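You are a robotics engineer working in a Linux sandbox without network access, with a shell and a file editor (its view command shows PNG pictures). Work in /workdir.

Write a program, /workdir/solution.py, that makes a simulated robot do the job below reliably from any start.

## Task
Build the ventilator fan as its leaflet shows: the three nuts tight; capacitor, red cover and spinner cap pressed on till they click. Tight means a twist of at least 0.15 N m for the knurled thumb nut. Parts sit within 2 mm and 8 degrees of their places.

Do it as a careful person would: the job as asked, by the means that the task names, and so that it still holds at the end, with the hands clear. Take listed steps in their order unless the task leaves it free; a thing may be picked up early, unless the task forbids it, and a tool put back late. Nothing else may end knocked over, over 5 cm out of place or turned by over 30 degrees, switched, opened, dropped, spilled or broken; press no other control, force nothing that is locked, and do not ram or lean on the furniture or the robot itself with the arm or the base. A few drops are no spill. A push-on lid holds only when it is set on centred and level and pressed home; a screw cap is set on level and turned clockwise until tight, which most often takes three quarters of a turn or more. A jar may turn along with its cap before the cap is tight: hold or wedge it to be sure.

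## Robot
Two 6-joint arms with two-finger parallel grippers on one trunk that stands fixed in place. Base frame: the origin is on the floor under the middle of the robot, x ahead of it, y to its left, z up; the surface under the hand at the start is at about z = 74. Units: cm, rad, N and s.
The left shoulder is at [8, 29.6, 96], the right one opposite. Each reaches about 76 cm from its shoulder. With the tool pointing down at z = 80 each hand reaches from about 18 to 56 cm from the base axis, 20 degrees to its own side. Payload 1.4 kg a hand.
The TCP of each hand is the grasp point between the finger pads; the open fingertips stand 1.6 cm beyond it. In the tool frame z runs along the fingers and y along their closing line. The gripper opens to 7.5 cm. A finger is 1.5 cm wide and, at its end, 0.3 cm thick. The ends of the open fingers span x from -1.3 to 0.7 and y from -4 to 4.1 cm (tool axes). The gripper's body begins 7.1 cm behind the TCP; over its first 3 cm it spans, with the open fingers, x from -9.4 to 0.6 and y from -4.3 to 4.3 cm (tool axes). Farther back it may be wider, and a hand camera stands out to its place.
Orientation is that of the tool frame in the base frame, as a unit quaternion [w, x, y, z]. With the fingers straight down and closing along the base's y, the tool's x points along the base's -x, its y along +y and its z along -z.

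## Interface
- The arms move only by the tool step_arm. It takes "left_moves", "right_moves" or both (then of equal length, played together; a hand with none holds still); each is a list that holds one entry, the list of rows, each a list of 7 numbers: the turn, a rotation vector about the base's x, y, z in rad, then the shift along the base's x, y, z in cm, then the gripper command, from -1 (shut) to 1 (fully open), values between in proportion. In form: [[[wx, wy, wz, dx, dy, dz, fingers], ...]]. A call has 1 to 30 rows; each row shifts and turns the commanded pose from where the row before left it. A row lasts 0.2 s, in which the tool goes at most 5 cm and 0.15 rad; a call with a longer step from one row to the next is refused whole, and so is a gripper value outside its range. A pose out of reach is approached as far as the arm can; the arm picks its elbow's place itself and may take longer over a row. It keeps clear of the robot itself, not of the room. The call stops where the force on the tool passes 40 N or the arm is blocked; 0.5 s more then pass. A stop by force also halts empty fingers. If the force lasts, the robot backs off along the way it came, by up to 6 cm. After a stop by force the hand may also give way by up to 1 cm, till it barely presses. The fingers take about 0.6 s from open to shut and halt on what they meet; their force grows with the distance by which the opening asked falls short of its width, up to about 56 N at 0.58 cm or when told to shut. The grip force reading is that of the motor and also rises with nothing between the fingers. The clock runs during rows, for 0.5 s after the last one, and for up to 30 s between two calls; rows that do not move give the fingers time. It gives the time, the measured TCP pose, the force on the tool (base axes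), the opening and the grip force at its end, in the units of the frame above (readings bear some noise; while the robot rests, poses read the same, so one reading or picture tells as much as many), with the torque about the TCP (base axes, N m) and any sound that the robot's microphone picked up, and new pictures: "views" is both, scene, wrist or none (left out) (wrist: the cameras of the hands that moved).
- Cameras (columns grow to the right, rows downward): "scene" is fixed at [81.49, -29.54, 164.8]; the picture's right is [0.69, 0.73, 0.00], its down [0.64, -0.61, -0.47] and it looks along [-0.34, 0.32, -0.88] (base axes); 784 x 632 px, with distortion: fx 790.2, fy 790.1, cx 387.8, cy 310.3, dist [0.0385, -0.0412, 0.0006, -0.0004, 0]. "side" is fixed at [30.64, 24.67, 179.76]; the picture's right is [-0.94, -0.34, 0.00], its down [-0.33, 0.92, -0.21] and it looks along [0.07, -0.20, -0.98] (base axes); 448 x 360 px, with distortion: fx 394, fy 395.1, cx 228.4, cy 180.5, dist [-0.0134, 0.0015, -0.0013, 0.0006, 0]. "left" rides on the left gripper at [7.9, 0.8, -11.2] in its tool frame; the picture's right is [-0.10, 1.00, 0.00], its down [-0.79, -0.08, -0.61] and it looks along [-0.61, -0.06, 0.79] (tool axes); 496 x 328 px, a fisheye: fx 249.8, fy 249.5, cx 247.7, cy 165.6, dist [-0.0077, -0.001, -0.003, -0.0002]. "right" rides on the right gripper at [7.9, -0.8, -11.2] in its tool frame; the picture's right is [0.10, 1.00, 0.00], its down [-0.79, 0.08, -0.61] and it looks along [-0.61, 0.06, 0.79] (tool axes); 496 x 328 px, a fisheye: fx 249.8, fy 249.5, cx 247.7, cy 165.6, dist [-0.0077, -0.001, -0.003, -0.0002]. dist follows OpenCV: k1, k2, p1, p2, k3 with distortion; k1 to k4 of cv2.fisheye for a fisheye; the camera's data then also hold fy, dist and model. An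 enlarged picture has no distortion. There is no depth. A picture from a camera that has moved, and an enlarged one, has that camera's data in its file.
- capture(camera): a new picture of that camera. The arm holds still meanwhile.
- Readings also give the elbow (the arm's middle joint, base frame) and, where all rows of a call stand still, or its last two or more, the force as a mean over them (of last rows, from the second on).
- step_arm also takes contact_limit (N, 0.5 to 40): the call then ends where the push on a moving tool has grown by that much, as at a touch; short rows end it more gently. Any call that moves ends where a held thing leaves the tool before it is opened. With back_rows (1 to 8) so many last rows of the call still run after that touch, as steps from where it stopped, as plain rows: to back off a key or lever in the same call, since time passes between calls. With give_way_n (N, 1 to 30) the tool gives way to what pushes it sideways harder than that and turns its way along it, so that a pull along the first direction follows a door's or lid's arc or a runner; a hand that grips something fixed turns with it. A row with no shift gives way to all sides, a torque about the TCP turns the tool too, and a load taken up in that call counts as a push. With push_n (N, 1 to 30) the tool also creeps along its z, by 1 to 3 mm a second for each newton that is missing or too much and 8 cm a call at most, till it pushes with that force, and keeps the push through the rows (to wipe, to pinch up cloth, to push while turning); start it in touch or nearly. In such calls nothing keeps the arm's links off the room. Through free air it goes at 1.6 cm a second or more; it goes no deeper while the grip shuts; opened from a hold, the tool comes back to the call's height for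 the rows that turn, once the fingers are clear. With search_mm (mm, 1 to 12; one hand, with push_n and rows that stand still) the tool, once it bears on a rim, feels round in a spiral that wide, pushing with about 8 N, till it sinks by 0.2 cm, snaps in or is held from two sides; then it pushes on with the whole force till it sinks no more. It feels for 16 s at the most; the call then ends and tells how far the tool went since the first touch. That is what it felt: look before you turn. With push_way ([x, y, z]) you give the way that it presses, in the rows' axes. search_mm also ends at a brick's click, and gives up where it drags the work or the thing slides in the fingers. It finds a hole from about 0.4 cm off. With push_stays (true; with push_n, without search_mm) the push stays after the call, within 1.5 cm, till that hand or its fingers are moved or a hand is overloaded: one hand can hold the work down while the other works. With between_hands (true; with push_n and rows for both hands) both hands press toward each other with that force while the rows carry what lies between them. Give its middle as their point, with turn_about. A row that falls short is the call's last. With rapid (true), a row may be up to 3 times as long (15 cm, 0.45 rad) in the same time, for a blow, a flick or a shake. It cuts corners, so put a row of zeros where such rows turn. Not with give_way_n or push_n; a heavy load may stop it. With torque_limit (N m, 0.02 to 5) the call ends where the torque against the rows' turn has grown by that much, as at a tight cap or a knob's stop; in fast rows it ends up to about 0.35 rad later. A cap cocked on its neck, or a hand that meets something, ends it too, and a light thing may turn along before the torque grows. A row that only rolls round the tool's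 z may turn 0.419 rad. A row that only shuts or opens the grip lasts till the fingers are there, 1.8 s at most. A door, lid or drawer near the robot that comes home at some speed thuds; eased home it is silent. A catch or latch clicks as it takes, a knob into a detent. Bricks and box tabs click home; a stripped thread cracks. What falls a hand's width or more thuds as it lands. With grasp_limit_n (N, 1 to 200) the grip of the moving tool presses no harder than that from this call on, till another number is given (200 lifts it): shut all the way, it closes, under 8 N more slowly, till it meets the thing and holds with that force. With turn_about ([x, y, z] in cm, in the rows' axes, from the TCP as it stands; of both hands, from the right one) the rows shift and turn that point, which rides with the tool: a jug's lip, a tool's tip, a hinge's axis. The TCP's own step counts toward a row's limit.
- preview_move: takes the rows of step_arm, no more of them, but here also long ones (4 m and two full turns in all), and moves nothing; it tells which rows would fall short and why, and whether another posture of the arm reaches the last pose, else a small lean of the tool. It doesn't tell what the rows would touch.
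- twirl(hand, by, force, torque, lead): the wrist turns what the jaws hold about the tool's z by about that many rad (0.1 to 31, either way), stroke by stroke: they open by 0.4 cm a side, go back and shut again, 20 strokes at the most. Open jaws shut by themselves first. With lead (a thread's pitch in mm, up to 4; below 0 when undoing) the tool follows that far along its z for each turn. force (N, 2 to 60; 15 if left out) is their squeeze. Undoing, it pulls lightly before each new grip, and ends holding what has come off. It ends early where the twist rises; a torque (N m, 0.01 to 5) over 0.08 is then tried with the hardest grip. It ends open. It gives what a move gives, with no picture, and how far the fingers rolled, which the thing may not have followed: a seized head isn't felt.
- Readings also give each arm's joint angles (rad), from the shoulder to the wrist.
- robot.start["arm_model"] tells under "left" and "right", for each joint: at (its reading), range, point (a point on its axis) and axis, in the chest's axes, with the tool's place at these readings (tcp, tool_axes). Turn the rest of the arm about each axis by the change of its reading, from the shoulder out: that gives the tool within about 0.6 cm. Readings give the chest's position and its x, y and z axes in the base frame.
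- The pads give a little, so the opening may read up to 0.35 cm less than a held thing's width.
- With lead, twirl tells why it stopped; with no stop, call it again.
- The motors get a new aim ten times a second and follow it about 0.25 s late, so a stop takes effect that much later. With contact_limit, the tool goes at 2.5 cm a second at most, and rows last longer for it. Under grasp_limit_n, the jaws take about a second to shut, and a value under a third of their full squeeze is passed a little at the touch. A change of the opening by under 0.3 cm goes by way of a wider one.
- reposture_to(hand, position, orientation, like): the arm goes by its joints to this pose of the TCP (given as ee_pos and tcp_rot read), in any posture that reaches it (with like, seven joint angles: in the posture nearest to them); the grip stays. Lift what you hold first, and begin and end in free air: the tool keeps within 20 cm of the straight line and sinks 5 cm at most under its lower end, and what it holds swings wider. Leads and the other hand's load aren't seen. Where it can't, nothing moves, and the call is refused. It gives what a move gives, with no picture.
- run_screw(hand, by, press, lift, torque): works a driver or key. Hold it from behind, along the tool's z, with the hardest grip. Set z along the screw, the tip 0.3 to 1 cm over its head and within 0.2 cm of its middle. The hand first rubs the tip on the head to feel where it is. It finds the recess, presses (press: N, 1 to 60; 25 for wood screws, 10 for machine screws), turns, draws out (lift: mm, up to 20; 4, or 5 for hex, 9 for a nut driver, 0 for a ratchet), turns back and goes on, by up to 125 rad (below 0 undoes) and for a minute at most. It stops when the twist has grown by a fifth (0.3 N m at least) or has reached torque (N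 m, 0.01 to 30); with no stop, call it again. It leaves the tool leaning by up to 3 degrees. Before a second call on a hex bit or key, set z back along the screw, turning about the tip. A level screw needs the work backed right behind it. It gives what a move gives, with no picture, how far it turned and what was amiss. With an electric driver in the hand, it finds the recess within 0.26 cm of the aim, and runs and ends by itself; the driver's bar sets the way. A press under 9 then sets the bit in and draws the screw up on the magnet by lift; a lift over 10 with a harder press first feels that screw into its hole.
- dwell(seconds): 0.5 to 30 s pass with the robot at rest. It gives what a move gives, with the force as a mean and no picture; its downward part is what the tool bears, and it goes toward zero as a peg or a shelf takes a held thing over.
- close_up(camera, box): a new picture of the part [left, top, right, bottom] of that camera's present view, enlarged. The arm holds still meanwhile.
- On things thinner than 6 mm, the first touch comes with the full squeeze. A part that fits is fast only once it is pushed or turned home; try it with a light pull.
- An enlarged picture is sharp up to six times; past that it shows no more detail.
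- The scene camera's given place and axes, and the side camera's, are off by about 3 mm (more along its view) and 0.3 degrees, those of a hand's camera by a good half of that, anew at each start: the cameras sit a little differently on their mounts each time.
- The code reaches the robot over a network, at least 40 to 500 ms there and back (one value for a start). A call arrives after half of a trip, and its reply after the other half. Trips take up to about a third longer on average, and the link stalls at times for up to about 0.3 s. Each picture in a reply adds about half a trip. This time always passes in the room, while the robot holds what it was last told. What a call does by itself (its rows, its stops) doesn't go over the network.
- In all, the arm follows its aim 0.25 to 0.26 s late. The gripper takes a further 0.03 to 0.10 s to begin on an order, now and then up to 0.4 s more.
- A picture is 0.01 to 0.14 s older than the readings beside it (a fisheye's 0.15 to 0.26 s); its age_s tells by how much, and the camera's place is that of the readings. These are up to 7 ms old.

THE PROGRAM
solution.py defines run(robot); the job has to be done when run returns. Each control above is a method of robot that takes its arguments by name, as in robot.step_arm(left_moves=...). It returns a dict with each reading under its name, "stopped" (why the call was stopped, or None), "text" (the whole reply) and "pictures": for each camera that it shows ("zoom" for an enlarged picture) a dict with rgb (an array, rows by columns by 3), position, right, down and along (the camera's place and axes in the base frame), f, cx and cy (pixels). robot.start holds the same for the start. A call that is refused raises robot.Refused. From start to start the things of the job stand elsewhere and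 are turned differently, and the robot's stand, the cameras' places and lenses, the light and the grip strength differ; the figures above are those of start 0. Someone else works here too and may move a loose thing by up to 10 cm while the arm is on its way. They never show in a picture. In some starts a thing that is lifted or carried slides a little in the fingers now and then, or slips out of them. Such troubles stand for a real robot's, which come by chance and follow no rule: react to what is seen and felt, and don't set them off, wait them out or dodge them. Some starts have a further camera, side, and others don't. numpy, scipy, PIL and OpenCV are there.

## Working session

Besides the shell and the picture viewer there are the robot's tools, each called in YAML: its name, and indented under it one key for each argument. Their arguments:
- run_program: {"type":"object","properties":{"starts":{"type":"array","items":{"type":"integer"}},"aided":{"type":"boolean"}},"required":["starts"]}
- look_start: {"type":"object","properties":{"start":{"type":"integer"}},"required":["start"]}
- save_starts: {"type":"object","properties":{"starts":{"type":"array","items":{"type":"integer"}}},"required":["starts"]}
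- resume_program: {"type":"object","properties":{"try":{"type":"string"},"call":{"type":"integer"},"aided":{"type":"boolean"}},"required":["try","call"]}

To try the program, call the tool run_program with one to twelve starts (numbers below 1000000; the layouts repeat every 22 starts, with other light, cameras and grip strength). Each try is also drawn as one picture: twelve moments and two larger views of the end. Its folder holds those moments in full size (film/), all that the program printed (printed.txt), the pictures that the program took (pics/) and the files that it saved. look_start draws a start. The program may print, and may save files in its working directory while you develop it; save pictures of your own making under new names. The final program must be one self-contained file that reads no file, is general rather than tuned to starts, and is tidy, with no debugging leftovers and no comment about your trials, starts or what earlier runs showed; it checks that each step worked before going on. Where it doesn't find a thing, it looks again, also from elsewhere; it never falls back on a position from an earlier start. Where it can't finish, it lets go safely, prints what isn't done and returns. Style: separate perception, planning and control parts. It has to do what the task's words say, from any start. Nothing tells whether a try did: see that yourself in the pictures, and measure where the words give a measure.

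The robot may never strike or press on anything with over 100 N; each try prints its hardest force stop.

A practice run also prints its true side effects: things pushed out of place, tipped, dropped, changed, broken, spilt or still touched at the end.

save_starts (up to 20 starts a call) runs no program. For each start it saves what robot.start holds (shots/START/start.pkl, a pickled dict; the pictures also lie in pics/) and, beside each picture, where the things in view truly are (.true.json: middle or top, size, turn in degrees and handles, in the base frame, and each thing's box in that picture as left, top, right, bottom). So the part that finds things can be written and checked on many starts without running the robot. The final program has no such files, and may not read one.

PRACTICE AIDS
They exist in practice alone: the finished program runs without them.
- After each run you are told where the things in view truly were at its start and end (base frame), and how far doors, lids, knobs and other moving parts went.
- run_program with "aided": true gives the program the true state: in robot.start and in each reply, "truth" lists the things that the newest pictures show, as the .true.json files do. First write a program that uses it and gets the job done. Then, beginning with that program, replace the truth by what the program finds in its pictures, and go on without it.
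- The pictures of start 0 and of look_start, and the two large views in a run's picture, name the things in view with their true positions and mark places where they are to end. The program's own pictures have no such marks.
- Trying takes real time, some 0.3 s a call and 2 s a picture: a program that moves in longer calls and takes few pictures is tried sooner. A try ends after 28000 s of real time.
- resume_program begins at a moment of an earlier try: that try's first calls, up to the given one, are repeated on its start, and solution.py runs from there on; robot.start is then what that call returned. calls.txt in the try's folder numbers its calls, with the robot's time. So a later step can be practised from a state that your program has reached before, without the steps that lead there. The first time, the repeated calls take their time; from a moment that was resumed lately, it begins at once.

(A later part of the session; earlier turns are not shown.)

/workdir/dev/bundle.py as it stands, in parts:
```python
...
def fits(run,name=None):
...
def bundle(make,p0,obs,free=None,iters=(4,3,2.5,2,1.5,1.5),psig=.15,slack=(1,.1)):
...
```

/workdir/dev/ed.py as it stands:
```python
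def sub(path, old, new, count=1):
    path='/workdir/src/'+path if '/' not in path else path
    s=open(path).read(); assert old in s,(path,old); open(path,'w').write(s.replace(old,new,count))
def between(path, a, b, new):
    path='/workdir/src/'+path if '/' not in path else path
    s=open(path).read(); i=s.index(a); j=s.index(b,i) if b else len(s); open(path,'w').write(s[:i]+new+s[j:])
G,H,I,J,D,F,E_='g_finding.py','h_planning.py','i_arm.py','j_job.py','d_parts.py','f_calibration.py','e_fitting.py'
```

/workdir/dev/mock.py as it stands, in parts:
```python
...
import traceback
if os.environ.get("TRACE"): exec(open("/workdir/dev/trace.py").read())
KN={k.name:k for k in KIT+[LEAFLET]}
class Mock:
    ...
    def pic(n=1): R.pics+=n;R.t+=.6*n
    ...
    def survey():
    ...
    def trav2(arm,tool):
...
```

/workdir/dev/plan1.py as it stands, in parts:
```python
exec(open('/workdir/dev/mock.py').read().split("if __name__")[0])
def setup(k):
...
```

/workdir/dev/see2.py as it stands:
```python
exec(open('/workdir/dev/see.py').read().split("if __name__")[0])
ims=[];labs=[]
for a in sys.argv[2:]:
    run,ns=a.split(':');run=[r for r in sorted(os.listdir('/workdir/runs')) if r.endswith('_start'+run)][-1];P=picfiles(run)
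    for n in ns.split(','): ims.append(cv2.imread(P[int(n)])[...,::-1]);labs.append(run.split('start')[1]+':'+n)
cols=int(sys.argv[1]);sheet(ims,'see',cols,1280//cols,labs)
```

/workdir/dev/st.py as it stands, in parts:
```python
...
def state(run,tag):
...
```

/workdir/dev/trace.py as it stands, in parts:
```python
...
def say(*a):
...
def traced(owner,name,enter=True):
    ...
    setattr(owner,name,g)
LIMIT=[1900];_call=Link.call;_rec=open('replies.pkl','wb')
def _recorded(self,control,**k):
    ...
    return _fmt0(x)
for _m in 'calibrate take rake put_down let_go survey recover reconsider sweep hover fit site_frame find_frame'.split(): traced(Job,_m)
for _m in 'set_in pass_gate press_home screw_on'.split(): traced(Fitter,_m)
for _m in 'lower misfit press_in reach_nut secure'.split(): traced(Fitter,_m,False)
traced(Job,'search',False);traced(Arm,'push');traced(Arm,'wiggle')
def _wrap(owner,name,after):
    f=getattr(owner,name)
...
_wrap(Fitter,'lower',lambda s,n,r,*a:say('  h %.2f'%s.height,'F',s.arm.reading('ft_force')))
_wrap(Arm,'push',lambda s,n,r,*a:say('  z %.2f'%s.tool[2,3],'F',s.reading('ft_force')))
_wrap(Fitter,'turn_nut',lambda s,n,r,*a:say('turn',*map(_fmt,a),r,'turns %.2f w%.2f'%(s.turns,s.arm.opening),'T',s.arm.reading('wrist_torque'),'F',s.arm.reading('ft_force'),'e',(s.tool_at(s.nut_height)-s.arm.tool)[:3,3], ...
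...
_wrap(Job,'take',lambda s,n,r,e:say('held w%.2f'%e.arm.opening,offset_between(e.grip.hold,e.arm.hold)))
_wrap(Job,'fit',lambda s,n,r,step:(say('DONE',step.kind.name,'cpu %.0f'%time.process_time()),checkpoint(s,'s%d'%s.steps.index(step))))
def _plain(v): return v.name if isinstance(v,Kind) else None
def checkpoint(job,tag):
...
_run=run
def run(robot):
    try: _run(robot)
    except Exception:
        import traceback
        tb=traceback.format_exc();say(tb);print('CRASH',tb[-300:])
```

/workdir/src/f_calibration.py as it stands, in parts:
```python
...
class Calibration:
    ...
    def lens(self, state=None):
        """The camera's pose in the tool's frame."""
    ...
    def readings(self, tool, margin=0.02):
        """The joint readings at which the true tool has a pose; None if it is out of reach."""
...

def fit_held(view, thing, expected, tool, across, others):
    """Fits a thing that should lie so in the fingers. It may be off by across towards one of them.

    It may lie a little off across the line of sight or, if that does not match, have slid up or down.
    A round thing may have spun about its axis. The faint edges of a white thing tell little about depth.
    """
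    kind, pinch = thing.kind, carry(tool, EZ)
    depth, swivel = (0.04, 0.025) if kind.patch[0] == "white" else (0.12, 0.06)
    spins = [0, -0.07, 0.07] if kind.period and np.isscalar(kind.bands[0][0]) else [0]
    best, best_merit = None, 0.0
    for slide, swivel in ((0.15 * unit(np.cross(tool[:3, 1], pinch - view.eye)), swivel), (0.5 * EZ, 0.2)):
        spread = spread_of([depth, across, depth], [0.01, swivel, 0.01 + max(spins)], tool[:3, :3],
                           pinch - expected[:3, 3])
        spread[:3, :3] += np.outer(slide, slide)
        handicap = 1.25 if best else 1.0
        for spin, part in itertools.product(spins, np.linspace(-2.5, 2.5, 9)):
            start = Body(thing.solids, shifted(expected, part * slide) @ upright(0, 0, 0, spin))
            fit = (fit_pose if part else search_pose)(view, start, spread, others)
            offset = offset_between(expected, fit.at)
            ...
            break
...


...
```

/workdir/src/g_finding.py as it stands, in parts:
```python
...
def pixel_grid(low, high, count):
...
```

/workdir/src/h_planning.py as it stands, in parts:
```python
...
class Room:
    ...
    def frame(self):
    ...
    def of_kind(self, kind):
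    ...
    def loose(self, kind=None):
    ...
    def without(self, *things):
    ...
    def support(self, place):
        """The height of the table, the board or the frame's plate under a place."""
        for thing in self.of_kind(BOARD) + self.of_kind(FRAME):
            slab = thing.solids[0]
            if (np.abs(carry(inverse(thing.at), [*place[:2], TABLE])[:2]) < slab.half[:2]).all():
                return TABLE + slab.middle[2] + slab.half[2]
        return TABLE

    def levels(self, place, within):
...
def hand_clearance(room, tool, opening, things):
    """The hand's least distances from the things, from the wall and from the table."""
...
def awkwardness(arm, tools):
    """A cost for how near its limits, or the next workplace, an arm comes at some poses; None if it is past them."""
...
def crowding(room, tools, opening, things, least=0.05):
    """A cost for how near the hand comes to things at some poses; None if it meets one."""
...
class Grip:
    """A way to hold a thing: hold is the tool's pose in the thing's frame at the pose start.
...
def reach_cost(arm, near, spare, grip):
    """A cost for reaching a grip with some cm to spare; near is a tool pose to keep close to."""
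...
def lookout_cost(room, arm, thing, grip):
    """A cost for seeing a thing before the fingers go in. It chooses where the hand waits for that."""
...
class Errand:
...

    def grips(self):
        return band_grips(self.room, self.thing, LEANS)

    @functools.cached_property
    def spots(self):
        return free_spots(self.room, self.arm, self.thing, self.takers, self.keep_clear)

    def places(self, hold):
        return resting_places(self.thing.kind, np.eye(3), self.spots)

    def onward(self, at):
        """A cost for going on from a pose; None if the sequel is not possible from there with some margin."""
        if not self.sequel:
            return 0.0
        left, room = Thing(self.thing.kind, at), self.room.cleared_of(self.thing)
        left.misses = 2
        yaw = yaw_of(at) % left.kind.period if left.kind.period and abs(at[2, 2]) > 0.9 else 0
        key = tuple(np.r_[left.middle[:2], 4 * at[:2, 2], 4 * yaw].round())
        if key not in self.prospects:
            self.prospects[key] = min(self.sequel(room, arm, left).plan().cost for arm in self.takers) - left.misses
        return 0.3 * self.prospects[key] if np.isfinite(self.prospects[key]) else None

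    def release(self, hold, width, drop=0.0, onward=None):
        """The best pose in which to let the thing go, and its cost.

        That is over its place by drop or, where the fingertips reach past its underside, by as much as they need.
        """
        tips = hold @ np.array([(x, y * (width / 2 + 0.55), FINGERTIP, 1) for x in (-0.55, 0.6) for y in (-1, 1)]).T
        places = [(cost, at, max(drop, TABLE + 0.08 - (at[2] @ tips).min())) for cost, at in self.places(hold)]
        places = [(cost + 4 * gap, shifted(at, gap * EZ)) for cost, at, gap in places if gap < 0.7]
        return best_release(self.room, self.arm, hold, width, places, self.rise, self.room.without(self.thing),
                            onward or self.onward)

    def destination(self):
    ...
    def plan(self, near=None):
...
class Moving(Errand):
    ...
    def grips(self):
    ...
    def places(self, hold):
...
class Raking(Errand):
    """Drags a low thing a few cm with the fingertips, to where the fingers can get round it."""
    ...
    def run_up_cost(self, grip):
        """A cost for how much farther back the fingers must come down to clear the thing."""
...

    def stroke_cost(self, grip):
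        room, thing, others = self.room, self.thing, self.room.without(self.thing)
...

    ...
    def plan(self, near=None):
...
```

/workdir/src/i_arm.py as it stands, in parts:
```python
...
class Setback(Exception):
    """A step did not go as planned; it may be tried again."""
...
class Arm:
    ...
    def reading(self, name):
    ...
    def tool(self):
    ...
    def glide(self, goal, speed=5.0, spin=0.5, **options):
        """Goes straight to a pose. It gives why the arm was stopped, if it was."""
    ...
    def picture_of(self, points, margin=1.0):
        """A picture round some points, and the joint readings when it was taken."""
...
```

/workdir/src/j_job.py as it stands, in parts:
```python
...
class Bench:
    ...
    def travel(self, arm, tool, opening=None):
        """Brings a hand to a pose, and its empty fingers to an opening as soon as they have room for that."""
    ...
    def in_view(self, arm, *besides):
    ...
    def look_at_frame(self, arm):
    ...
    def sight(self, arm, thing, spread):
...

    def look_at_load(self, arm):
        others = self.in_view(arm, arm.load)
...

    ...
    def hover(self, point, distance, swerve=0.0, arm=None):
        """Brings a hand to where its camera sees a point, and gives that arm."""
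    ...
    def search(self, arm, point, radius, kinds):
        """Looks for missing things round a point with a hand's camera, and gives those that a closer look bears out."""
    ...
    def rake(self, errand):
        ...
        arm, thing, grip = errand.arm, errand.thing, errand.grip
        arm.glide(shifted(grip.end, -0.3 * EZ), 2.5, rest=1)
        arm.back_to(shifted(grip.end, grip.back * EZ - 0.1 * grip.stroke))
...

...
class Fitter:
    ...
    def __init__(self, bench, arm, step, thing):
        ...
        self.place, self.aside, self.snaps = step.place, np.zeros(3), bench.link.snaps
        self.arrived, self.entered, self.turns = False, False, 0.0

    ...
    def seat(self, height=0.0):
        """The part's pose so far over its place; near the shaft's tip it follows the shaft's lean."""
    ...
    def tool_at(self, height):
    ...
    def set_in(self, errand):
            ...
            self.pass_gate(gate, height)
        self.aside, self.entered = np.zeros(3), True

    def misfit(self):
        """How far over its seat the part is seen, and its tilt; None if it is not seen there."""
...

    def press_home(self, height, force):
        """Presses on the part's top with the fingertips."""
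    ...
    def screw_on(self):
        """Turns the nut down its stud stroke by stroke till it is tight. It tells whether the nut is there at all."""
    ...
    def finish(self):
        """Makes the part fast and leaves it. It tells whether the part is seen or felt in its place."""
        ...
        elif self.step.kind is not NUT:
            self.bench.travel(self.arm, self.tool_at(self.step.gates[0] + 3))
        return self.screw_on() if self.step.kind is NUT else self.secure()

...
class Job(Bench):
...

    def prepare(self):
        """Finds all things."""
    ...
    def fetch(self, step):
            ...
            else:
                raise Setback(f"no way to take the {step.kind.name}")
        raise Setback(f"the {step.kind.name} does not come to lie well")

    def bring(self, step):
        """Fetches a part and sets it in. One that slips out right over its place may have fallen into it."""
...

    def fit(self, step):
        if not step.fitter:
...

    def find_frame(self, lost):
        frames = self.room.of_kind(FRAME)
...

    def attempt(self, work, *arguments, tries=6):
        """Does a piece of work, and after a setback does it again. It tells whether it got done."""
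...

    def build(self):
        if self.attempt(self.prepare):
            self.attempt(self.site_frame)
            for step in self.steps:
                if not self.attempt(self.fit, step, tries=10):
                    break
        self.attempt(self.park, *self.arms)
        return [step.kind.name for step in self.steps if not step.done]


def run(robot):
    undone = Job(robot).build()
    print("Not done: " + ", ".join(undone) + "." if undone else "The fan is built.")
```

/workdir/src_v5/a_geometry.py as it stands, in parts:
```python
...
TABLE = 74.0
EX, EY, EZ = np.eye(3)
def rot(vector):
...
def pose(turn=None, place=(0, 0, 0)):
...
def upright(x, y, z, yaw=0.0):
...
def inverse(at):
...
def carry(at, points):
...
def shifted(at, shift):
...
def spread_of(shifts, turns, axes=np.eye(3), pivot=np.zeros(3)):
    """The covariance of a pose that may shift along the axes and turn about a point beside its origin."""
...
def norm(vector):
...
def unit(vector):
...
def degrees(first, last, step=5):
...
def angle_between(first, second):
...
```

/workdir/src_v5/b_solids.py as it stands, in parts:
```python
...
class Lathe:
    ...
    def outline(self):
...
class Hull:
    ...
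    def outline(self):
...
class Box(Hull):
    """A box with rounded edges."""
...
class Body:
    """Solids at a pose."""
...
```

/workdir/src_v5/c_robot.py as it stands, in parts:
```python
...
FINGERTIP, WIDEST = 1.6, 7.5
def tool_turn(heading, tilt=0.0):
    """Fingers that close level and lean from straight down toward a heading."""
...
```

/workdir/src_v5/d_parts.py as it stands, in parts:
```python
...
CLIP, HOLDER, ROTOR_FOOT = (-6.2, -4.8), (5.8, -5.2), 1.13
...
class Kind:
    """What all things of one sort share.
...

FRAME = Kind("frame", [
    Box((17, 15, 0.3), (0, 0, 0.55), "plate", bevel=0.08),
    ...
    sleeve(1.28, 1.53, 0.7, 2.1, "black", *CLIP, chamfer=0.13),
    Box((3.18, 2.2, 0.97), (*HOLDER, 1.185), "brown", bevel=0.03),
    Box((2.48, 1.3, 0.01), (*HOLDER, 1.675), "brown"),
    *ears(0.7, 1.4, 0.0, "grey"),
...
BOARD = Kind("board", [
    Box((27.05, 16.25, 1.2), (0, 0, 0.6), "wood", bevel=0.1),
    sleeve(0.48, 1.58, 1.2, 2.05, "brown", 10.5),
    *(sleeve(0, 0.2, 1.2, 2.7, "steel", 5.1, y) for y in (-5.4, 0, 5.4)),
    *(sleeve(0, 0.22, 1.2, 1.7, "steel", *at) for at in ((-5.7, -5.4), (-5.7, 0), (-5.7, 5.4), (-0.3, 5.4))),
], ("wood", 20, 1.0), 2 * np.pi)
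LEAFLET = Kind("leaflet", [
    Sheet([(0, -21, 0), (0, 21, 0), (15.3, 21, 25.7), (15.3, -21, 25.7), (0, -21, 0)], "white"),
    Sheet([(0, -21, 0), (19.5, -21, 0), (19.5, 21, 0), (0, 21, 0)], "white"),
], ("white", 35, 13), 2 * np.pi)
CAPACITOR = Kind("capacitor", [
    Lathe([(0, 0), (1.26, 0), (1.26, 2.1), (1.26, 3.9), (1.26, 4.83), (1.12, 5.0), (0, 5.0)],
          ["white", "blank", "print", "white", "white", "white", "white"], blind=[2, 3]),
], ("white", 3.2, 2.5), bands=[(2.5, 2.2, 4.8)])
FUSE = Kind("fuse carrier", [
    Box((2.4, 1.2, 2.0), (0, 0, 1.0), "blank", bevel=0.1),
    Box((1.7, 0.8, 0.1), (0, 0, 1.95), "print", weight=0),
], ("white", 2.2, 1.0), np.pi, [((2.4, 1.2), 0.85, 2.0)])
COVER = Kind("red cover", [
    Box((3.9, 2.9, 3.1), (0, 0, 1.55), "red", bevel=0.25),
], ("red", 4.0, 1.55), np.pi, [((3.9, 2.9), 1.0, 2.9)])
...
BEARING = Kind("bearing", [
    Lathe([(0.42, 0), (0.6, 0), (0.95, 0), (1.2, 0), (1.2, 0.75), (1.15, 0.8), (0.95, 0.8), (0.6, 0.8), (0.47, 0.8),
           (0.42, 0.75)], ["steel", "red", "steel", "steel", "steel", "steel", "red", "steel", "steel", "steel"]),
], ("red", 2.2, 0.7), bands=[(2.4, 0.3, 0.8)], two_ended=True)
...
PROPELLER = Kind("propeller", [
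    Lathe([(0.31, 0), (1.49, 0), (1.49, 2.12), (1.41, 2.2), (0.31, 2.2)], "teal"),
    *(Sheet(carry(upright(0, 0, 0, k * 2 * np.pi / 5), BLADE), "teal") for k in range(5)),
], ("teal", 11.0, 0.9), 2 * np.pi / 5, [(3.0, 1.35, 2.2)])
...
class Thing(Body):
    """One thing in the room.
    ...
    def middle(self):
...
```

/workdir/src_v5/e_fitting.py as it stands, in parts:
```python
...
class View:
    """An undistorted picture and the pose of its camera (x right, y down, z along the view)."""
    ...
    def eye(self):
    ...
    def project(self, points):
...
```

```bash
cd /workdir && export OPENBLAS_NUM_THREADS=1 && cat > /tmp/s5.py <<'E'
import re,glob,numpy as np,collections
S=collections.defaultdict(list)
for d in sorted(glob.glob('/workdir/runs/01[3456]_start*')):
    L=open(d+'/trace.txt').read().splitlines()
    for i,l in enumerate(L):
        m=re.search(r'misfit -> (\S+) (\S+)',l)
        if m:
            f=re.search(r'fit (.*) s([\d.]+) sh([\d.]+) d \[(.*?)\]',L[i-1])
            S[f[1]].append((float(m[1]),float(m[2]),float(f[2]),np.linalg.norm(np.array(f[4].split(),float)[:2])))
for k,v in S.items():
    v=np.array(v);print('%-14s n%3d'%(k,len(v)),'h',np.sort(v[:,0])[[0,1,-2,-1]],'tilt',np.sort(v[:,1])[-2:],'score',np.sort(v[:,2])[:3],'xy',np.sort(v[:,3])[-2:].round(2))
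E
python /tmp/s5.py; python dev/ov.py 3 224:206 231:296 225:171 >/dev/null; ls -t v | head -2
```

```text
capacitor      n 23 h [-0.18 -0.15  0.05  0.14] tilt [0.03 0.03] score [0.43 0.44 0.45] xy [0.12 0.14]
fuse carrier   n 34 h [-0.2  -0.09  0.76  0.76] tilt [0.12 0.12] score [0.18 0.24 0.28] xy [0.18 0.25]
red cover      n 22 h [-0.13 -0.12  0.06  0.13] tilt [0.05 0.05] score [0.53 0.55 0.55] xy [0.11 0.11]
tube           n 64 h [-0.25 -0.18  0.12  0.16] tilt [0.04 0.04] score [0.36 0.37 0.37] xy [0.14 0.14]
bearing        n 41 h [-0.1  -0.07  0.11  0.12] tilt [0.02 0.03] score [0.37 0.46 0.46] xy [0.07 0.07]
stator         n 18 h [-0.08 -0.08  0.02  0.03] tilt [0.02 0.03] score [0.34 0.35 0.35] xy [0.07 0.14]
rotor          n 33 h [-0.21 -0.16  0.24  0.24] tilt [0.02 0.03] score [0.32 0.34 0.34] xy [0.14 0.15]
nylon spacer   n 17 h [-0.06 -0.02  0.09  0.13] tilt [0.02 0.03] score [0.48 0.49 0.49] xy [0.07 0.08]
end shield     n 14 h [-0.    0.01  0.07  0.08] tilt [0.01 0.01] score [0.41 0.43 0.44] xy [0.13 0.15]
collar         n  9 h [-0.06 -0.02  0.05  0.06] tilt [0.02 0.03] score [0.49 0.51 0.52] xy [0.08 0.09]
propeller      n  9 h [-0.02 -0.    0.12  0.13] tilt [0.01 0.01] score [0.44 0.46 0.46] xy [0.05 0.05]
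spinner cap    n 12 h [-0.09  0.02  0.2   0.21] tilt [0.04 0.05] score [0.46 0.5  0.5 ] xy [0.09 0.19]
see.jpg
a.jpg
```

```bash
cd /workdir && export OPENBLAS_NUM_THREADS=1 && python dev/see2.py 4 224:206 231:296 225:171 233:167 220:135 221:163 239:208 234:132 >/dev/null; python -c "
import cv2;im=cv2.imread('v/see.jpg');print(im.shape);s=1200/im.shape[1];cv2.imwrite('v/see.jpg',cv2.resize(im,None,fx=s,fy=s,interpolation=cv2.INTER_AREA))"; grep -n "^class View" -A42 src/e_fitting.py
```

```text
(640, 1280, 3)
5:class View:
6-    """An undistorted picture and the pose of its camera (x right, y down, z along the view)."""
7-
8-    def __init__(self, picture, at=None):
9-        self.rgb, self.f = picture["rgb"], picture["f"]
10-        self.centre = np.array([picture["cx"], picture["cy"]])
11-        self.size = np.array(self.rgb.shape[1::-1])
12-        self.at = camera_pose(picture) if at is None else at
13-        self.tensors = {}
14-
15-    @property
16-    def eye(self):
17-        return self.at[:3, 3]
18-
19-    def project(self, points):
20-        local = (np.asarray(points, float) - self.eye) @ self.at[:3, :3]
21-        return self.f * local[..., :2] / np.maximum(local[..., 2:], 1e-3) + self.centre
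22-
23-    def rays(self, pixels):
24-        flat = (np.asarray(pixels, float) - self.centre) / self.f
25-        return unit(flat @ self.at[:3, :2].T + self.at[:3, 2])
26-
27-    def at_height(self, pixels, z):
28-        rays = self.rays(pixels)
29-        return self.eye + rays * ((z - self.eye[2]) / rays[..., 2:])
30-
31-    def shows(self, pixels, margin=3):
32-        return ((pixels >= margin) & (pixels < self.size - 1 - margin)).all(-1)
33-
34-    def scale(self, point):
35-        """Pixels for each cm at a point."""
36-        return self.f / max((point - self.eye) @ self.at[:3, 2], 1.0)
37-
38-    def around(self, pixel, half, most=np.inf):
39-        """The part of the view round a pixel, made smaller where it would be over so many pixels wide."""
40-        low = np.clip(np.round(pixel - half), 0, self.size - 32).astype(int)
41-        (left, top), (right, bottom) = low, np.maximum(pixel + half, low + 32).astype(int)
42-        scale = min(1.0, most / (2 * half))
43-        rgb = cv2.resize(self.rgb[top:bottom, left:right], None, fx=scale, fy=scale, interpolation=cv2.INTER_AREA)
44-        cx, cy = (self.centre - low + 0.5) * scale - 0.5
45-        return View({"rgb": rgb, "f": self.f * scale, "cx": cx, "cy": cy}, self.at)
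46-
47-    def tensor(self, blur):
```

View /workdir/v/see.jpg

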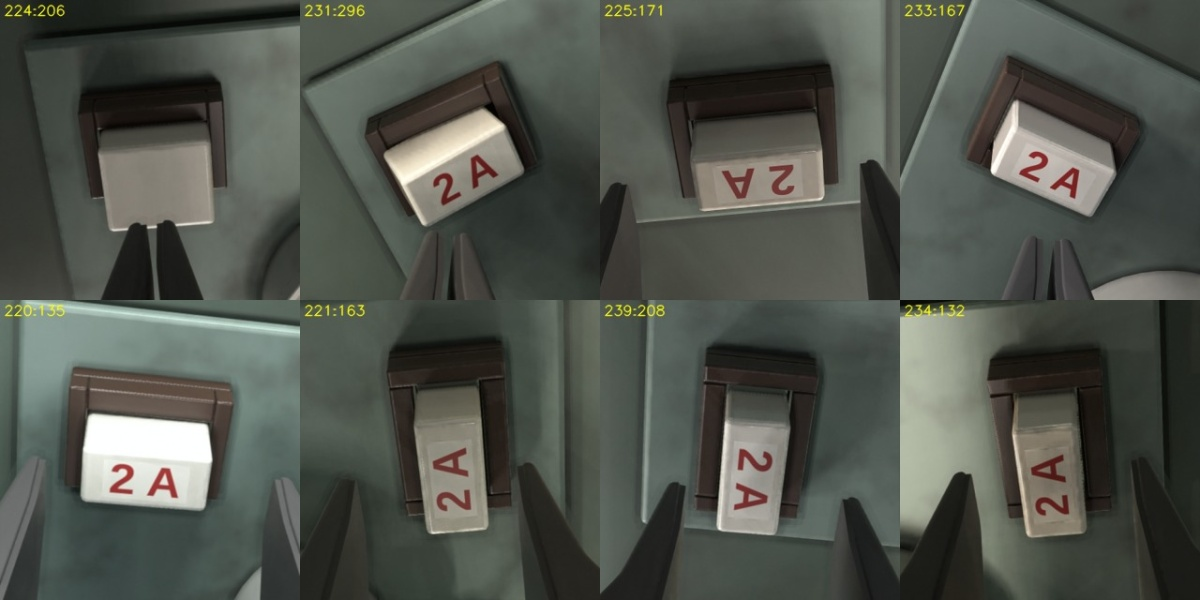

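```bash
cd /workdir && export OPENBLAS_NUM_THREADS=1 && python - <<'E'
exec(open('dev/ed.py').read())
sub(F,'''def fit_held(''','''def label_shows(view, at):
    """Whether the red print is seen on top of a fuse carrier at a pose."""
    pixels = view.project(carry(at, pixel_grid([-0.85, -0.4], [0.85, 0.4], 30) @ [EX, EY] + FUSE.height * EZ))
    columns, rows = np.clip(pixels, 0, view.size - 1).astype(int).T
    red, green, _ = np.log(view.rgb[rows, columns] + 12.0).T
    return np.ptp(np.percentile(red - green, [30, 94])) > 0.2


def misfit_of(calibration, shot, part, opening, others):
    """How far over its pose a fitted part is seen, and its tilt; None if it is not seen there."""
    spread = spread_of([0.08, 0.08, 0.4], [0.06, 0.06, 0.03], pivot=part.kind.middle)
    view = View(shot[0], calibration.tool(shot[1]) @ calibration.lens())
    for spin in degrees(0, 66, 6) if part.kind is PROPELLER else [0]:
        fit = sight(calibration, shot, Body(part.solids, part.at @ upright(0, 0, 0, spin)), spread, opening, others)
        seen = Thing(part.kind, fit.at)
        height = seen.middle[2] - part.middle[2]
        if fit.score > 0.17 and height > -0.45 and (part.kind is not FUSE or label_shows(view, fit.at)):
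            return height, seen.tilt
    return None


def fit_held(''')
sub(H,'''        """The height of the table, the board or the frame's plate under a place."""
        for thing in self.of_kind(BOARD) + self.of_kind(FRAME):
            slab = thing.solids[0]
            if (np.abs(carry(inverse(thing.at), [*place[:2], TABLE])[:2]) < slab.half[:2]).all():
                return TABLE + slab.middle[2] + slab.half[2]
        return TABLE
''','''        """The height of the table, the board, the frame's plate or its fuse holder under a place."""
        for kind, slab in ((BOARD, BOARD.solids[0]), (FRAME, HOLDER_BLOCK), (FRAME, FRAME.solids[0])):
            for thing in self.of_kind(kind):
                if (np.abs(carry(inverse(thing.at), [*place[:2], TABLE]) - slab.middle) < slab.half)[:2].all():
                    return TABLE + slab.middle[2] + slab.half[2]
        return TABLE
''')
sub(D,'''FRAME = Kind("frame", [''','''HOLDER_BLOCK = Box((3.18, 2.2, 0.97), (*HOLDER, 1.185), "brown", bevel=0.03)
FRAME = Kind("frame", [''')
sub(D,'''    Box((3.18, 2.2, 0.97), (*HOLDER, 1.185), "brown", bevel=0.03),
    Box((2.48''','''    HOLDER_BLOCK,
    Box((2.48''')
between(J,'''    def misfit(self):''','''    def press_home(''','''    def look_from_above(self, swerve=0.0):
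        self.bench.hover(self.seat()[:3, 3], 18, swerve, self.arm)

    def misfit(self):
        """How far over its seat the part is seen, and its tilt; None if it is not seen there from any side."""
        for swerve in (0.7, -0.7, None):
            self.bench.look_at_frame(self.arm)
            self.thing.at = self.seat()
            if (seen := self.bench.look_at_part(self.arm, self.thing)) or swerve is None:
                return seen
            self.look_from_above(swerve)

''')
sub(J,'''    def look_at_load(self, arm):''','''    def look_at_part(self, arm, part):
        shot = arm.picture_of(part.outline(), 0.8)
        return misfit_of(arm.calibration, shot, part, arm.opening, self.in_view(arm, part))

    def look_at_load(self, arm):''')
sub(J,'''            self.bench.travel(self.arm, self.tool_at(self.step.gates[0] + 3))
        return self.screw_on()''','''            self.look_from_above()
        return self.screw_on()''')
sub(J,'''        self.arrived, self.entered, self.turns = False, False, 0.0''','''        self.arrived, self.turns = False, 0.0''')
sub(J,'''        self.aside, self.entered = np.zeros(3), True''','''        self.aside = np.zeros(3)''')
between(J,'''    def fit(self, step):''','''    def find_frame(''','''    def fit(self):
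        """Does the next step. Where its part is not in place afterwards, the step before is checked again too."""
        step = self.undone[0]
        if not step.fitter:
            self.bring(step)
        step.done = step.fitter.finish()
        if not step.done:
            part, step.fitter = step.fitter.thing, None
            self.room.frame.fitted.remove(part)
            self.room.things.remove(part)
            self.room.last_missed = part.middle
            if step.on_shaft:
                self.steps[self.steps.index(step) - 1].done = False
            self.survey()
            raise Setback(f"the {step.kind.name} is not in its place")

    def look_over(self):
        """Makes sure that the parts which show on the finished fan are still in their places."""
        for step in self.steps:
            if step.kind in (CAPACITOR, COVER, PROPELLER):
                step.fitter.look_from_above()
                step.done = step.fitter.misfit() is not None

''')
sub(J,'''        """Does the next step. Where its part is not in place afterwards, the step before is checked again too."""''','''        """Does the next step. If a part for the shaft is not in place then, the one before it is checked again."""''')
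sub(J,'''    def prepare(self):''','''    @property
    def undone(self):
        return [step for step in self.steps if not step.done]

    def prepare(self):''')
between(J,'''    def build(self):''','''def run(robot):''','''    def build(self):
        if self.attempt(self.prepare):
            self.attempt(self.site_frame)
            for _ in range(len(self.steps) + 4):
                if not self.undone or not self.attempt(self.fit, tries=10):
                    break
            if not self.undone:
                self.attempt(self.look_over)
        self.attempt(self.park, *self.arms)


''')
between(J,'''def run(robot):''',None,'''def run(robot):
    job = Job(robot)
    job.build()
    names = ", ".join(step.kind.name for step in job.undone)
    print(f"Not done: {names}." if names else "The fan is built.")
''')
sub(J,'''            else:
                raise Setback(f"no way to take''','''            else:
                raise Setback(f"no way to take''')
sub(J,'''    def attempt(self, work''','''    def attempt(self, work''')
sub('/workdir/dev/trace.py','''_wrap(Job,'fit',lambda s,n,r,step:(say('DONE',step.kind.name,'cpu %.0f'%time.process_time()),checkpoint(s,'s%d'%s.steps.index(step))))''',
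'''def _done(s,n,r):
    k=s.steps.index(s.undone[0])-1 if s.undone else len(s.steps)-1
    say('DONE',s.steps[k].kind.name,'cpu %.0f'%time.process_time());checkpoint(s,'s%d'%k)
_wrap(Job,'fit',_done)''')
sub('/workdir/dev/trace.py','LIMIT=[1900]','LIMIT=[2600]')
sub('/workdir/dev/trace.py',"hover fit site_frame find_frame'","hover fit site_frame find_frame look_over'")
sub('/workdir/dev/trace.py',"traced(Arm,'wiggle')","traced(Arm,'wiggle')\n")
sub('/workdir/dev/trace.py',"_wrap(Arm,'push',","_wrap(Arm,'unload',lambda s,n,r:_n[0]>n and say('unload',_n[0]-n,'F',s.reading('ft_force')))\n_wrap(Arm,'push',")
E
cat > /tmp/t.py <<'E'
exec(open('/workdir/dev/bundle.py').read())
for k,n in ((224,206),(231,296),(225,171),(233,167),(220,135),(221,163),(239,208),(234,132),(222,202),(223,188),(230,153),(232,208)):
    e=[e for e in fits('016_start%d'%k,'fuse carrier') if e['n']==n][-1]
    view,at=e['view'],e['at']
    pixels = view.project(carry(at, pixel_grid([-0.85, -0.4], [0.85, 0.4], 30) @ [EX, EY] + FUSE.height * EZ))
    columns, rows = np.clip(pixels, 0, view.size - 1).astype(int).T
    red, green, _ = np.log(view.rgb[rows, columns] + 12.0).T
    print(k,label_shows(view,at),np.percentile(red - green, [30, 94]))
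E
python /tmp/t.py; cat dev/mock.py
```

```text
224 False [0.03 0.05]
231 True [0.02 1.01]
225 True [0.05 0.65]
233 True [0.03 1.1 ]
220 True [-0.02  0.97]
221 True [0.02 0.65]
239 True [0.01 0.81]
234 True [0.06 0.94]
222 True [-0.04  0.92]
223 True [0.04 0.69]
230 True [-0.04  0.77]
232 True [0.01 0.96]
exec(open('/workdir/dev/lib.py').read())
import traceback
if os.environ.get("TRACE"): exec(open("/workdir/dev/trace.py").read())
KN={k.name:k for k in KIT+[LEAFLET]}
class Mock:
    class Refused(Exception): pass
    def __init__(s,k):
        s.start=pickle.load(open(f'/workdir/shots/{k}/start.pkl','rb'));s.t=0;s.calls=0;s.pics=0;s.worst=[]
        s.L={h:Linkage(h,s.start['chest position']) for h in SIDES};s.q={h:np.delete(s.start[h+'_joint angles'],2) for h in SIDES};s.cmd={h:s.L[h].tool(s.q[h]) for h in SIDES};s.w={h:7.5 for h in SIDES};s.job=None;s.want=0;s.stop=False;s.ctx=''
    def step_arm(s,**k):
        h='left' if 'left_moves' in k else 'right';rows=k[h+'_moves'][0];assert 1<=len(rows)<=30;m=3 if k.get('rapid') else 1;arm=[a for a in s.job.arms if a.side==h][0]
        stopped=None
        if 'torque_limit' in k and s.fitter.turns>6.1: rows=rows[:2];stopped='torque'
        for r in rows:
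            r=np.array(r);assert norm(r[:3])<=.15*m+1e-9 and norm(r[3:6])<=5*m,(r,s.ctx)
            s.cmd[h]=nudged(s.cmd[h],np.r_[r[3:6],r[:3]]);q=s.L[h].joints(s.cmd[h])
            if q is None or limit_margin(q)<-.01: s.worst.append('LIMIT %s %s'%(s.ctx,q))
            if q is not None: s.q[h]=q
            s.w[h]=(r[6]+1)/2*7.5 if r[6]>-1 else s.want-.1
            if s.travelling:
                c=min(hand_clearance(s.job.room,arm.calibration.tool(s.q[h]),min(s.w[h],7.5),s.job.room.without(arm.load)))
                if c<0:
                    tl=arm.calibration.tool(s.q[h]);who=[t.kind.name for t in s.job.room.without(arm.load) if hand_clearance(s.job.room,tl,min(s.w[h],7.5),[t])[0]<0]
                    s.worst.append('HIT %s %s %s %.1f %s w%.1f'%(s.ctx[:4],h[0],who,c,tl[:3,3].round(0),s.w[h]))
        s.t+=len(rows)*.2+.8;s.calls+=1
        return {'t':s.t,'stopped':stopped,'text':'heard: snap' if k.get('push_n',0)>10 else '',h+'_joint angles':np.insert(s.q[h],2,0),h+'_gripper_width':s.w[h],h+'_ee_pos':s.cmd[h][:3,3],h+'_mean force':np.zeros(3),h+'_wrist_torque':np.zeros(3)}
    travelling=False
def layout(k):
    k=int(k)
    if os.path.exists(f'/workdir/dev/found{k}.pkl'): T=[Thing(KN[n],at) for n,at in pickle.load(open(f'/workdir/dev/found{k}.pkl','rb'))]
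    return T
def simulate(k,verbose):
    R=Mock(k);job=Job(R);R.job=job;log=[];t0=time.process_time()
    def pic(n=1): R.pics+=n;R.t+=.6*n
    def look_at(arm,thing,least=0,again=False): pic();thing.error=.25;thing.rival=None;return True
    def survey():
        [job.fold(a,a.out_of_view) for a in job.arms];pic(10)
        if not job.room.things: job.room.things=layout(k);job.room.left=job.room.of_kind(BOARD)[0].middle[1]+26.3
    job.look_at=look_at;job.survey=survey;job.look_at_load=lambda arm:(job.in_view(arm),pic());job.sight=lambda arm,t,s:(pic(),Fit(t.at,.5,1,s))[1];job.sweep=lambda k:None
    job.reconsider=lambda t:setattr(t,'doubtful',False)
    take=job.take
    def take2(e):
        R.ctx=e.thing.kind.name;aim=job.aim_at
        def aim2(e): r=aim(e);R.want=e.grip.width;return r
        job.aim_at=aim2
        try: take(e)
        finally: job.aim_at=aim
        log.append('%s%s%s'%({'Fitting':'','Errand':'UP:','Moving':'MOVE:','Tipping':'TIP:','Siting':'SITE:'}[type(e).__name__],e.thing.kind.name.split()[-1][:3],e.arm.side[0].upper())+('%d'%np.degrees(angle_between(e.grip.tool[:3,2],-EZ)) if e.grip.tool[2,2]>-.99 else '')+('(%.1f)'%e.cost if e.cost>3.5 else '')+(str(e.site[:2,3].round(0)) if isinstance(e,Siting) else ''))
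    job.take=take2
    rake=job.rake
    def rake2(e): rake(e);log.append('RAKE:%s%s%d%s'%(e.thing.kind.name.split()[-1][:3],e.arm.side[0].upper(),np.degrees(angle_between(e.grip.tool[:3,2],-EZ)),e.grip.stroke.round(0)))
    job.rake=rake2
    trav=job.travel
    def trav2(arm,tool):
        R.travelling=True
        try: trav(arm,tool)
        finally: R.travelling=False
    job.travel=trav2
    so=Fitter.screw_on
    def so2(f):
        R.fitter=f;c=R.calls;r=so(f);log.append('[%d]'%(R.calls-c));return r
    Fitter.screw_on=so2
    have=[t.kind for t in layout(k)];skip=[]
    for st in job.steps:
        if st.kind in have: have.remove(st.kind)
        else: skip.append(st)
    job.steps=[s for s in job.steps if s not in skip]
    if any(s.kind is ROTOR for s in skip): job.steps=[s for s in job.steps if not s.on_shaft]
    if os.environ.get('STEPS'): job.steps=job.steps[:int(os.environ['STEPS'])]
    att=job.attempt;job.attempt=lambda w,*a,tries=0:att(w,*a,tries=2)
    undone=job.build();Fitter.screw_on=so
    print(k,'t%d calls %d pics %d cpu %d'%(R.t,R.calls,R.pics,time.process_time()-t0),'UNDONE %s'%undone[:1] if undone else '',' '.join(log),list(dict.fromkeys(w[:70] for w in R.worst))[:4] or '',flush=True)
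if __name__=='__main__':
    for k in sys.argv[1:]:
        try: simulate(int(k),0)
        except Exception: print(k,traceback.format_exc()[-900:])
```

```bash
cd /workdir && export OPENBLAS_NUM_THREADS=1 && python - <<'E'
exec(open('dev/ed.py').read())
sub(F,'[30, 94])) > 0.2','[30, 94])) > 0.3')
M='/workdir/dev/mock.py'
sub(M,"def trav2(arm,tool):","def trav2(arm,tool,opening=None):")
sub(M,"try: trav(arm,tool)","try: trav(arm,tool,opening)")
sub(M,"undone=job.build();","job.build();undone=[s.kind.name for s in job.undone];")
sub(M,"job.sweep=lambda k:None","job.sweep=lambda k:None;job.look_at_part=lambda a,p:(pic(),(0.,0.))[1]")
sub(M,"h+'_mean force':np.zeros(3),","h+'_mean force':np.zeros(3),h+'_ft_force':np.zeros(3),")
E
cat > /tmp/r.py <<'E'
exec(open('/workdir/dev/st.py').read())
job=state('016_start234','r_471');room=job.room
for th in room.loose(BEARING): print(th.middle,th.tilt,th.misses)
th=max(room.loose(BEARING),key=lambda t:t.middle[0]);arm=job.arms[0];e=Raking(room,arm,th,job.arms)
print(room.of_kind(LEAFLET)[0].at[:3,3], [ (t.kind.name,t.middle.round(1)) for t in room.things if norm(t.middle-th.middle)<20])
import collections
C=collections.Counter()
for g in e.grips():
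    tilt=round(np.degrees(angle_between(g.tool[:3,2],-EZ)))
    if reach_cost(arm,None,0,g) is None: continue
    d=e.run_up_cost(g)
    if d is None: C[tilt,'runup']+=1;continue
    if e.stroke_cost(g) is None:
        tools=[shifted(tool, rise * EZ) for tool in (g.tool, (g.tool + g.end) / 2, g.end) for rise in (0, 2)]
        C[tilt,'stroke',d.round(1),tuple(int(awkwardness(arm,[t]) is None) for t in tools),crowding(room,tools,0,room.without(th)) is None]+=1;continue
    if lookout_cost(room,arm,th,g) is None: C[tilt,'lookout']+=1;continue
    C[tilt,'ok']+=1
for k in sorted(C,key=str): print(k,C[k])
E
python /tmp/r.py
```

```text
[77.25 12.49 74.39] 2.4204318801429927e-05 0
[ 70.33 -13.41  74.  ] [('nut', array([63.4, 19.4, 75.9])), ('nut', array([62.7, 25.3, 74.7])), ('bearing', array([77.3, 12.5, 74.4]))]
(58, 'stroke', 1.8, (1, 1, 0, 0, 0, 0), True) 11
(58, 'stroke', 2.1, (1, 1, 0, 0, 0, 0), False) 1
(58, 'stroke', 2.1, (1, 1, 0, 0, 0, 0), True) 4
(62, 'runup') 24
(62, 'stroke', 1.5, (1, 1, 0, 0, 0, 0), True) 5
(62, 'stroke', 2.4, (1, 1, 0, 0, 0, 0), False) 1
(66, 'runup') 40
(66, 'stroke', 1.5, (1, 1, 0, 0, 0, 0), True) 4
(66, 'stroke', 1.8, (1, 0, 0, 0, 0, 0), True) 2
(66, 'stroke', 1.8, (1, 1, 0, 0, 0, 0), True) 6
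(66, 'stroke', 2.4, (1, 1, 0, 0, 0, 0), True) 1
(70, 'runup') 62
(70, 'stroke', 1.8, (0, 0, 0, 0, 0, 0), True) 4
(70, 'stroke', 1.8, (1, 0, 0, 0, 0, 0), True) 2
(70, 'stroke', 1.8, (1, 1, 0, 0, 0, 0), True) 11
```

```bash
cd /workdir && export OPENBLAS_NUM_THREADS=1 && python - <<'E'
exec(open('dev/ed.py').read())
between(H,'''    def grips(self):
        """The fingers come down behind''','''    def stroke_cost(''','''    def grips(self):
        """The fingers come down as a fork or shut; far out they lie on their side.

        They touch the ground behind the thing or, where they cannot get that far, bear on its top.
        """
        thing, width = self.thing, 2 * min(self.thing.kind.radius, self.thing.kind.height)
        ground, corners = self.room.support(thing.middle), thing.outline() - thing.middle
        shapes = [(tilt, 0.0, opening) for tilt in degrees(0, 50, 10) for opening in (0.5 * width, 0.0)]
        shapes += [(tilt, roll, 0.0) for tilt in degrees(54, 70, 4) for roll in degrees(-90, 90, 30) if abs(roll) > 0.1]
        for (tilt, roll, opening), heading in itertools.product(shapes, degrees(0, 350, 10)):
            turn = tool_turn(heading, tilt) @ rot(roll * EZ)
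            tips = np.array([(x, y, FINGERTIP) for x in (-0.55, 0.6) for y in (-0.22, 0.22)]) @ turn.T
            low = tips[tips[:, 2] < tips[:, 2].min() + 0.05].mean(0) if tilt else turn @ [0.6, 0, FINGERTIP]
            for skew, on_top in itertools.product((0.0, 0.35, -0.35), {False, bool(roll) and thing.tilt < 0.1}):
                way = -rot((heading + skew) * EZ)[:, 0]
                back = -(corners @ way).min()
                tip = thing.middle - way * (0.5 * back if on_top else back + 0.6)
                tip[2] = ground + (thing.kind.height - 0.25 if on_top else 0.15)
                cost = tilt + abs(skew) + 0.7 * (opening == 0) + on_top * (3 + abs(abs(roll) - 0.8))
                grip = Grip(np.eye(4), pose(turn, tip - low), 0.0, cost)
                grip.opening, grip.way, grip.stroke, grip.on_top = opening, -EZ, self.LENGTH * way, on_top
                yield grip

    def run_up_cost(self, grip):
        """A cost for how much farther back the fingers must come down to clear the thing."""
        for distance in np.arange(0, 2.5, 0.3):
            tool = shifted(grip.tool, -distance * unit(grip.stroke))
            if grip.on_top or hand_clearance(self.room, tool, grip.opening, [self.thing])[0] > 0.3:
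                grip.tool, grip.end = tool, shifted(grip.tool, grip.stroke - 0.5 * distance * unit(grip.stroke))
                return distance
        return None

''')
sub(J,"arm.glide(shifted(grip.end, -0.3 * EZ), 2.5, rest=1)","arm.glide(shifted(grip.end, -(0.7 if grip.on_top else 0.3) * EZ), 2.5, rest=1)")
E
python /tmp/r.py | tail -22; cat >> /tmp/r.py <<'E'
t0=time.time();e.plan();g=e.grip;print(e.cost,time.time()-t0,g.on_top,g.tool,g.stroke,arm.calibration.readings(g.tool),g.back,g.lift)
E
python /tmp/r.py | tail -5
```

```text
(58, 'stroke', 0.0, (0, 0, 1, 1, 1, 1), True) 3
(58, 'stroke', 1.8, (1, 1, 0, 0, 0, 0), True) 11
(58, 'stroke', 2.1, (1, 1, 0, 0, 0, 0), False) 1
(58, 'stroke', 2.1, (1, 1, 0, 0, 0, 0), True) 4
(62, 'ok') 3
(62, 'runup') 24
(62, 'stroke', 0.0, (0, 0, 0, 0, 0, 0), True) 67
(62, 'stroke', 0.0, (0, 0, 0, 0, 1, 1), True) 1
(62, 'stroke', 1.5, (1, 1, 0, 0, 0, 0), True) 5
(62, 'stroke', 2.4, (1, 1, 0, 0, 0, 0), False) 1
(66, 'ok') 2
(66, 'runup') 40
(66, 'stroke', 0.0, (0, 0, 0, 0, 0, 0), True) 83
(66, 'stroke', 1.5, (1, 1, 0, 0, 0, 0), True) 4
(66, 'stroke', 1.8, (1, 0, 0, 0, 0, 0), True) 2
(66, 'stroke', 1.8, (1, 1, 0, 0, 0, 0), True) 6
(66, 'stroke', 2.4, (1, 1, 0, 0, 0, 0), True) 1
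(70, 'runup') 62
(70, 'stroke', 0.0, (0, 0, 0, 0, 0, 0), True) 99
(70, 'stroke', 1.8, (0, 0, 0, 0, 0, 0), True) 4
(70, 'stroke', 1.8, (1, 0, 0, 0, 0, 0), True) 2
(70, 'stroke', 1.8, (1, 1, 0, 0, 0, 0), True) 11
(70, 'stroke', 1.8, (1, 1, 0, 0, 0, 0), True) 11
9.72238941381497 3.943850040435791 True [[-0.41 -0.37  0.84 76.82]
 [-0.81  0.57 -0.15 12.98]
 [-0.42 -0.73 -0.53 75.81]
 [ 0.    0.    0.    1.  ]] [-4.43  0.78 -0.  ] [0.19 1.6  0.4  0.1  1.59 1.11] 2.0 0.0
```

```bash
cd /workdir && export OPENBLAS_NUM_THREADS=1 && cat > /tmp/r2.py <<'E'
exec(open('/workdir/dev/st.py').read())
job=state('016_start234','r_471');room=job.room
th=max(room.loose(BEARING),key=lambda t:t.middle[0]);arm=job.arms[0];e=Raking(room,arm,th,job.arms)
import collections
C=collections.Counter()
for g in e.grips():
    tilt=round(np.degrees(angle_between(g.tool[:3,2],-EZ)))
    if not g.on_top or reach_cost(arm,None,0,g) is None: continue
    e.run_up_cost(g)
    roll=round(np.degrees(np.arctan2(g.tool[2,1],-g.tool[2,0])))
    why=set()
    for t in (g.tool,g.end):
        for o in room.without(th):
            c=hand_clearance(room,t,0,[o])
            if c[0]<.05: why.add(o.kind.name)
        if c[2]<.05: why.add('table')
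    C[tilt,roll,tuple(sorted(why))]+=1
for k in sorted(C,key=str): print(k,C[k],end='; ')
E
python /tmp/r2.py; grep -n "restore\|STATE" -r dev/*.py | head; ls runs/016_start234/*.pkl | tail -12; ls dev/*.py | wc -l
```

```text
(54, -90, ('board', 'nut')) 9; (54, 90, ('board', 'nut')) 2; (54, 90, ('board',)) 7; (58, -60, ('board',)) 2; (58, -60, ()) 7; (58, -90, ('board', 'nut')) 13; (58, -90, ('board',)) 2; (58, 60, ('board',)) 2; (58, 60, ()) 7; (58, 90, ('board', 'leaflet')) 3; (58, 90, ('board', 'nut')) 9; (58, 90, ('board',)) 2; (62, -30, ('board', 'table')) 6; (62, -60, ('board', 'nut')) 4; (62, -60, ('board', 'propeller')) 1; (62, -60, ('board',)) 10; (62, -90, ('board', 'nut')) 13; (62, -90, ('board',)) 2; (62, 30, ('board', 'nut', 'table')) 6; (62, 60, ('board', 'leaflet')) 1; (62, 60, ('board', 'leaflet', 'nut')) 2; (62, 60, ('board', 'nut')) 5; (62, 60, ('board',)) 3; (62, 60, ()) 3; (62, 90, ('board', 'leaflet')) 3; (62, 90, ('board', 'nut')) 10; (62, 90, ('board',)) 2; (66, -30, ('board', 'nut', 'table')) 1; (66, -30, ('board', 'propeller', 'table')) 1; (66, -30, ('board', 'table')) 10; (66, -60, ('board', 'nut')) 5; (66, -60, ('board', 'propeller')) 6; (66, -60, ('board',)) 4; (66, -90, ('board', 'nut', 'table')) 13; (66, -90, ('board', 'table')) 2; (66, 30, ('board', 'nut', 'table')) 9; (66, 30, ('nut', 'table')) 1; (66, 30, ('table',)) 2; (66, 60, ('board', 'leaflet', 'nut')) 3; (66, 60, ('board', 'nut')) 10; (66, 60, ()) 2; (66, 90, ('board', 'leaflet', 'propeller', 'table')) 1; (66, 90, ('board', 'leaflet', 'table')) 2; (66, 90, ('board', 'nut', 'table')) 10; (66, 90, ('board', 'table')) 3; (70, -30, ('board', 'nut', 'table')) 2; (70, -30, ('board', 'propeller', 'table')) 1; (70, -30, ('board', 'table')) 12; (70, -30, ('propeller', 'table')) 2; (70, -60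, ('board', 'nut', 'propeller', 'table')) 1; (70, -60, ('board', 'nut', 'table')) 7; (70, -60, ('board', 'propeller', 'table')) 5; (70, -60, ('board', 'table')) 2; (70, -90, ('board', 'nut', 'table')) 13; (70, -90, ('board', 'table')) 3; (70, 30, ('board', 'nut', 'table')) 10; (70, 30, ('board', 'table')) 3; (70, 30, ('nut', 'table')) 1; (70, 30, ('table',)) 1; (70, 60, ('board', 'leaflet', 'nut', 'table')) 6; (70, 60, ('board', 'nut', 'table')) 11; (70, 60, ('table',)) 1; (70, 90, ('board', 'leaflet', 'propeller', 'table')) 2; (70, 90, ('board', 'leaflet', 'table')) 4; (70, 90, ('board', 'nut', 'table')) 10; (70, 90, ('board', 'table')) 2; dev/trace.py:98:def restore(path,robot):
runs/016_start234/state_r_475.pkl
runs/016_start234/state_r_479.pkl
runs/016_start234/state_s0_95.pkl
runs/016_start234/state_s1_132.pkl
runs/016_start234/state_s2_228.pkl
runs/016_start234/state_s3_253.pkl
runs/016_start234/state_s4_277.pkl
runs/016_start234/state_s5_318.pkl
runs/016_start234/state_s6_357.pkl
runs/016_start234/state_s7_384.pkl
runs/016_start234/state_s8_410.pkl
runs/016_start234/state_s9_439.pkl
29
```

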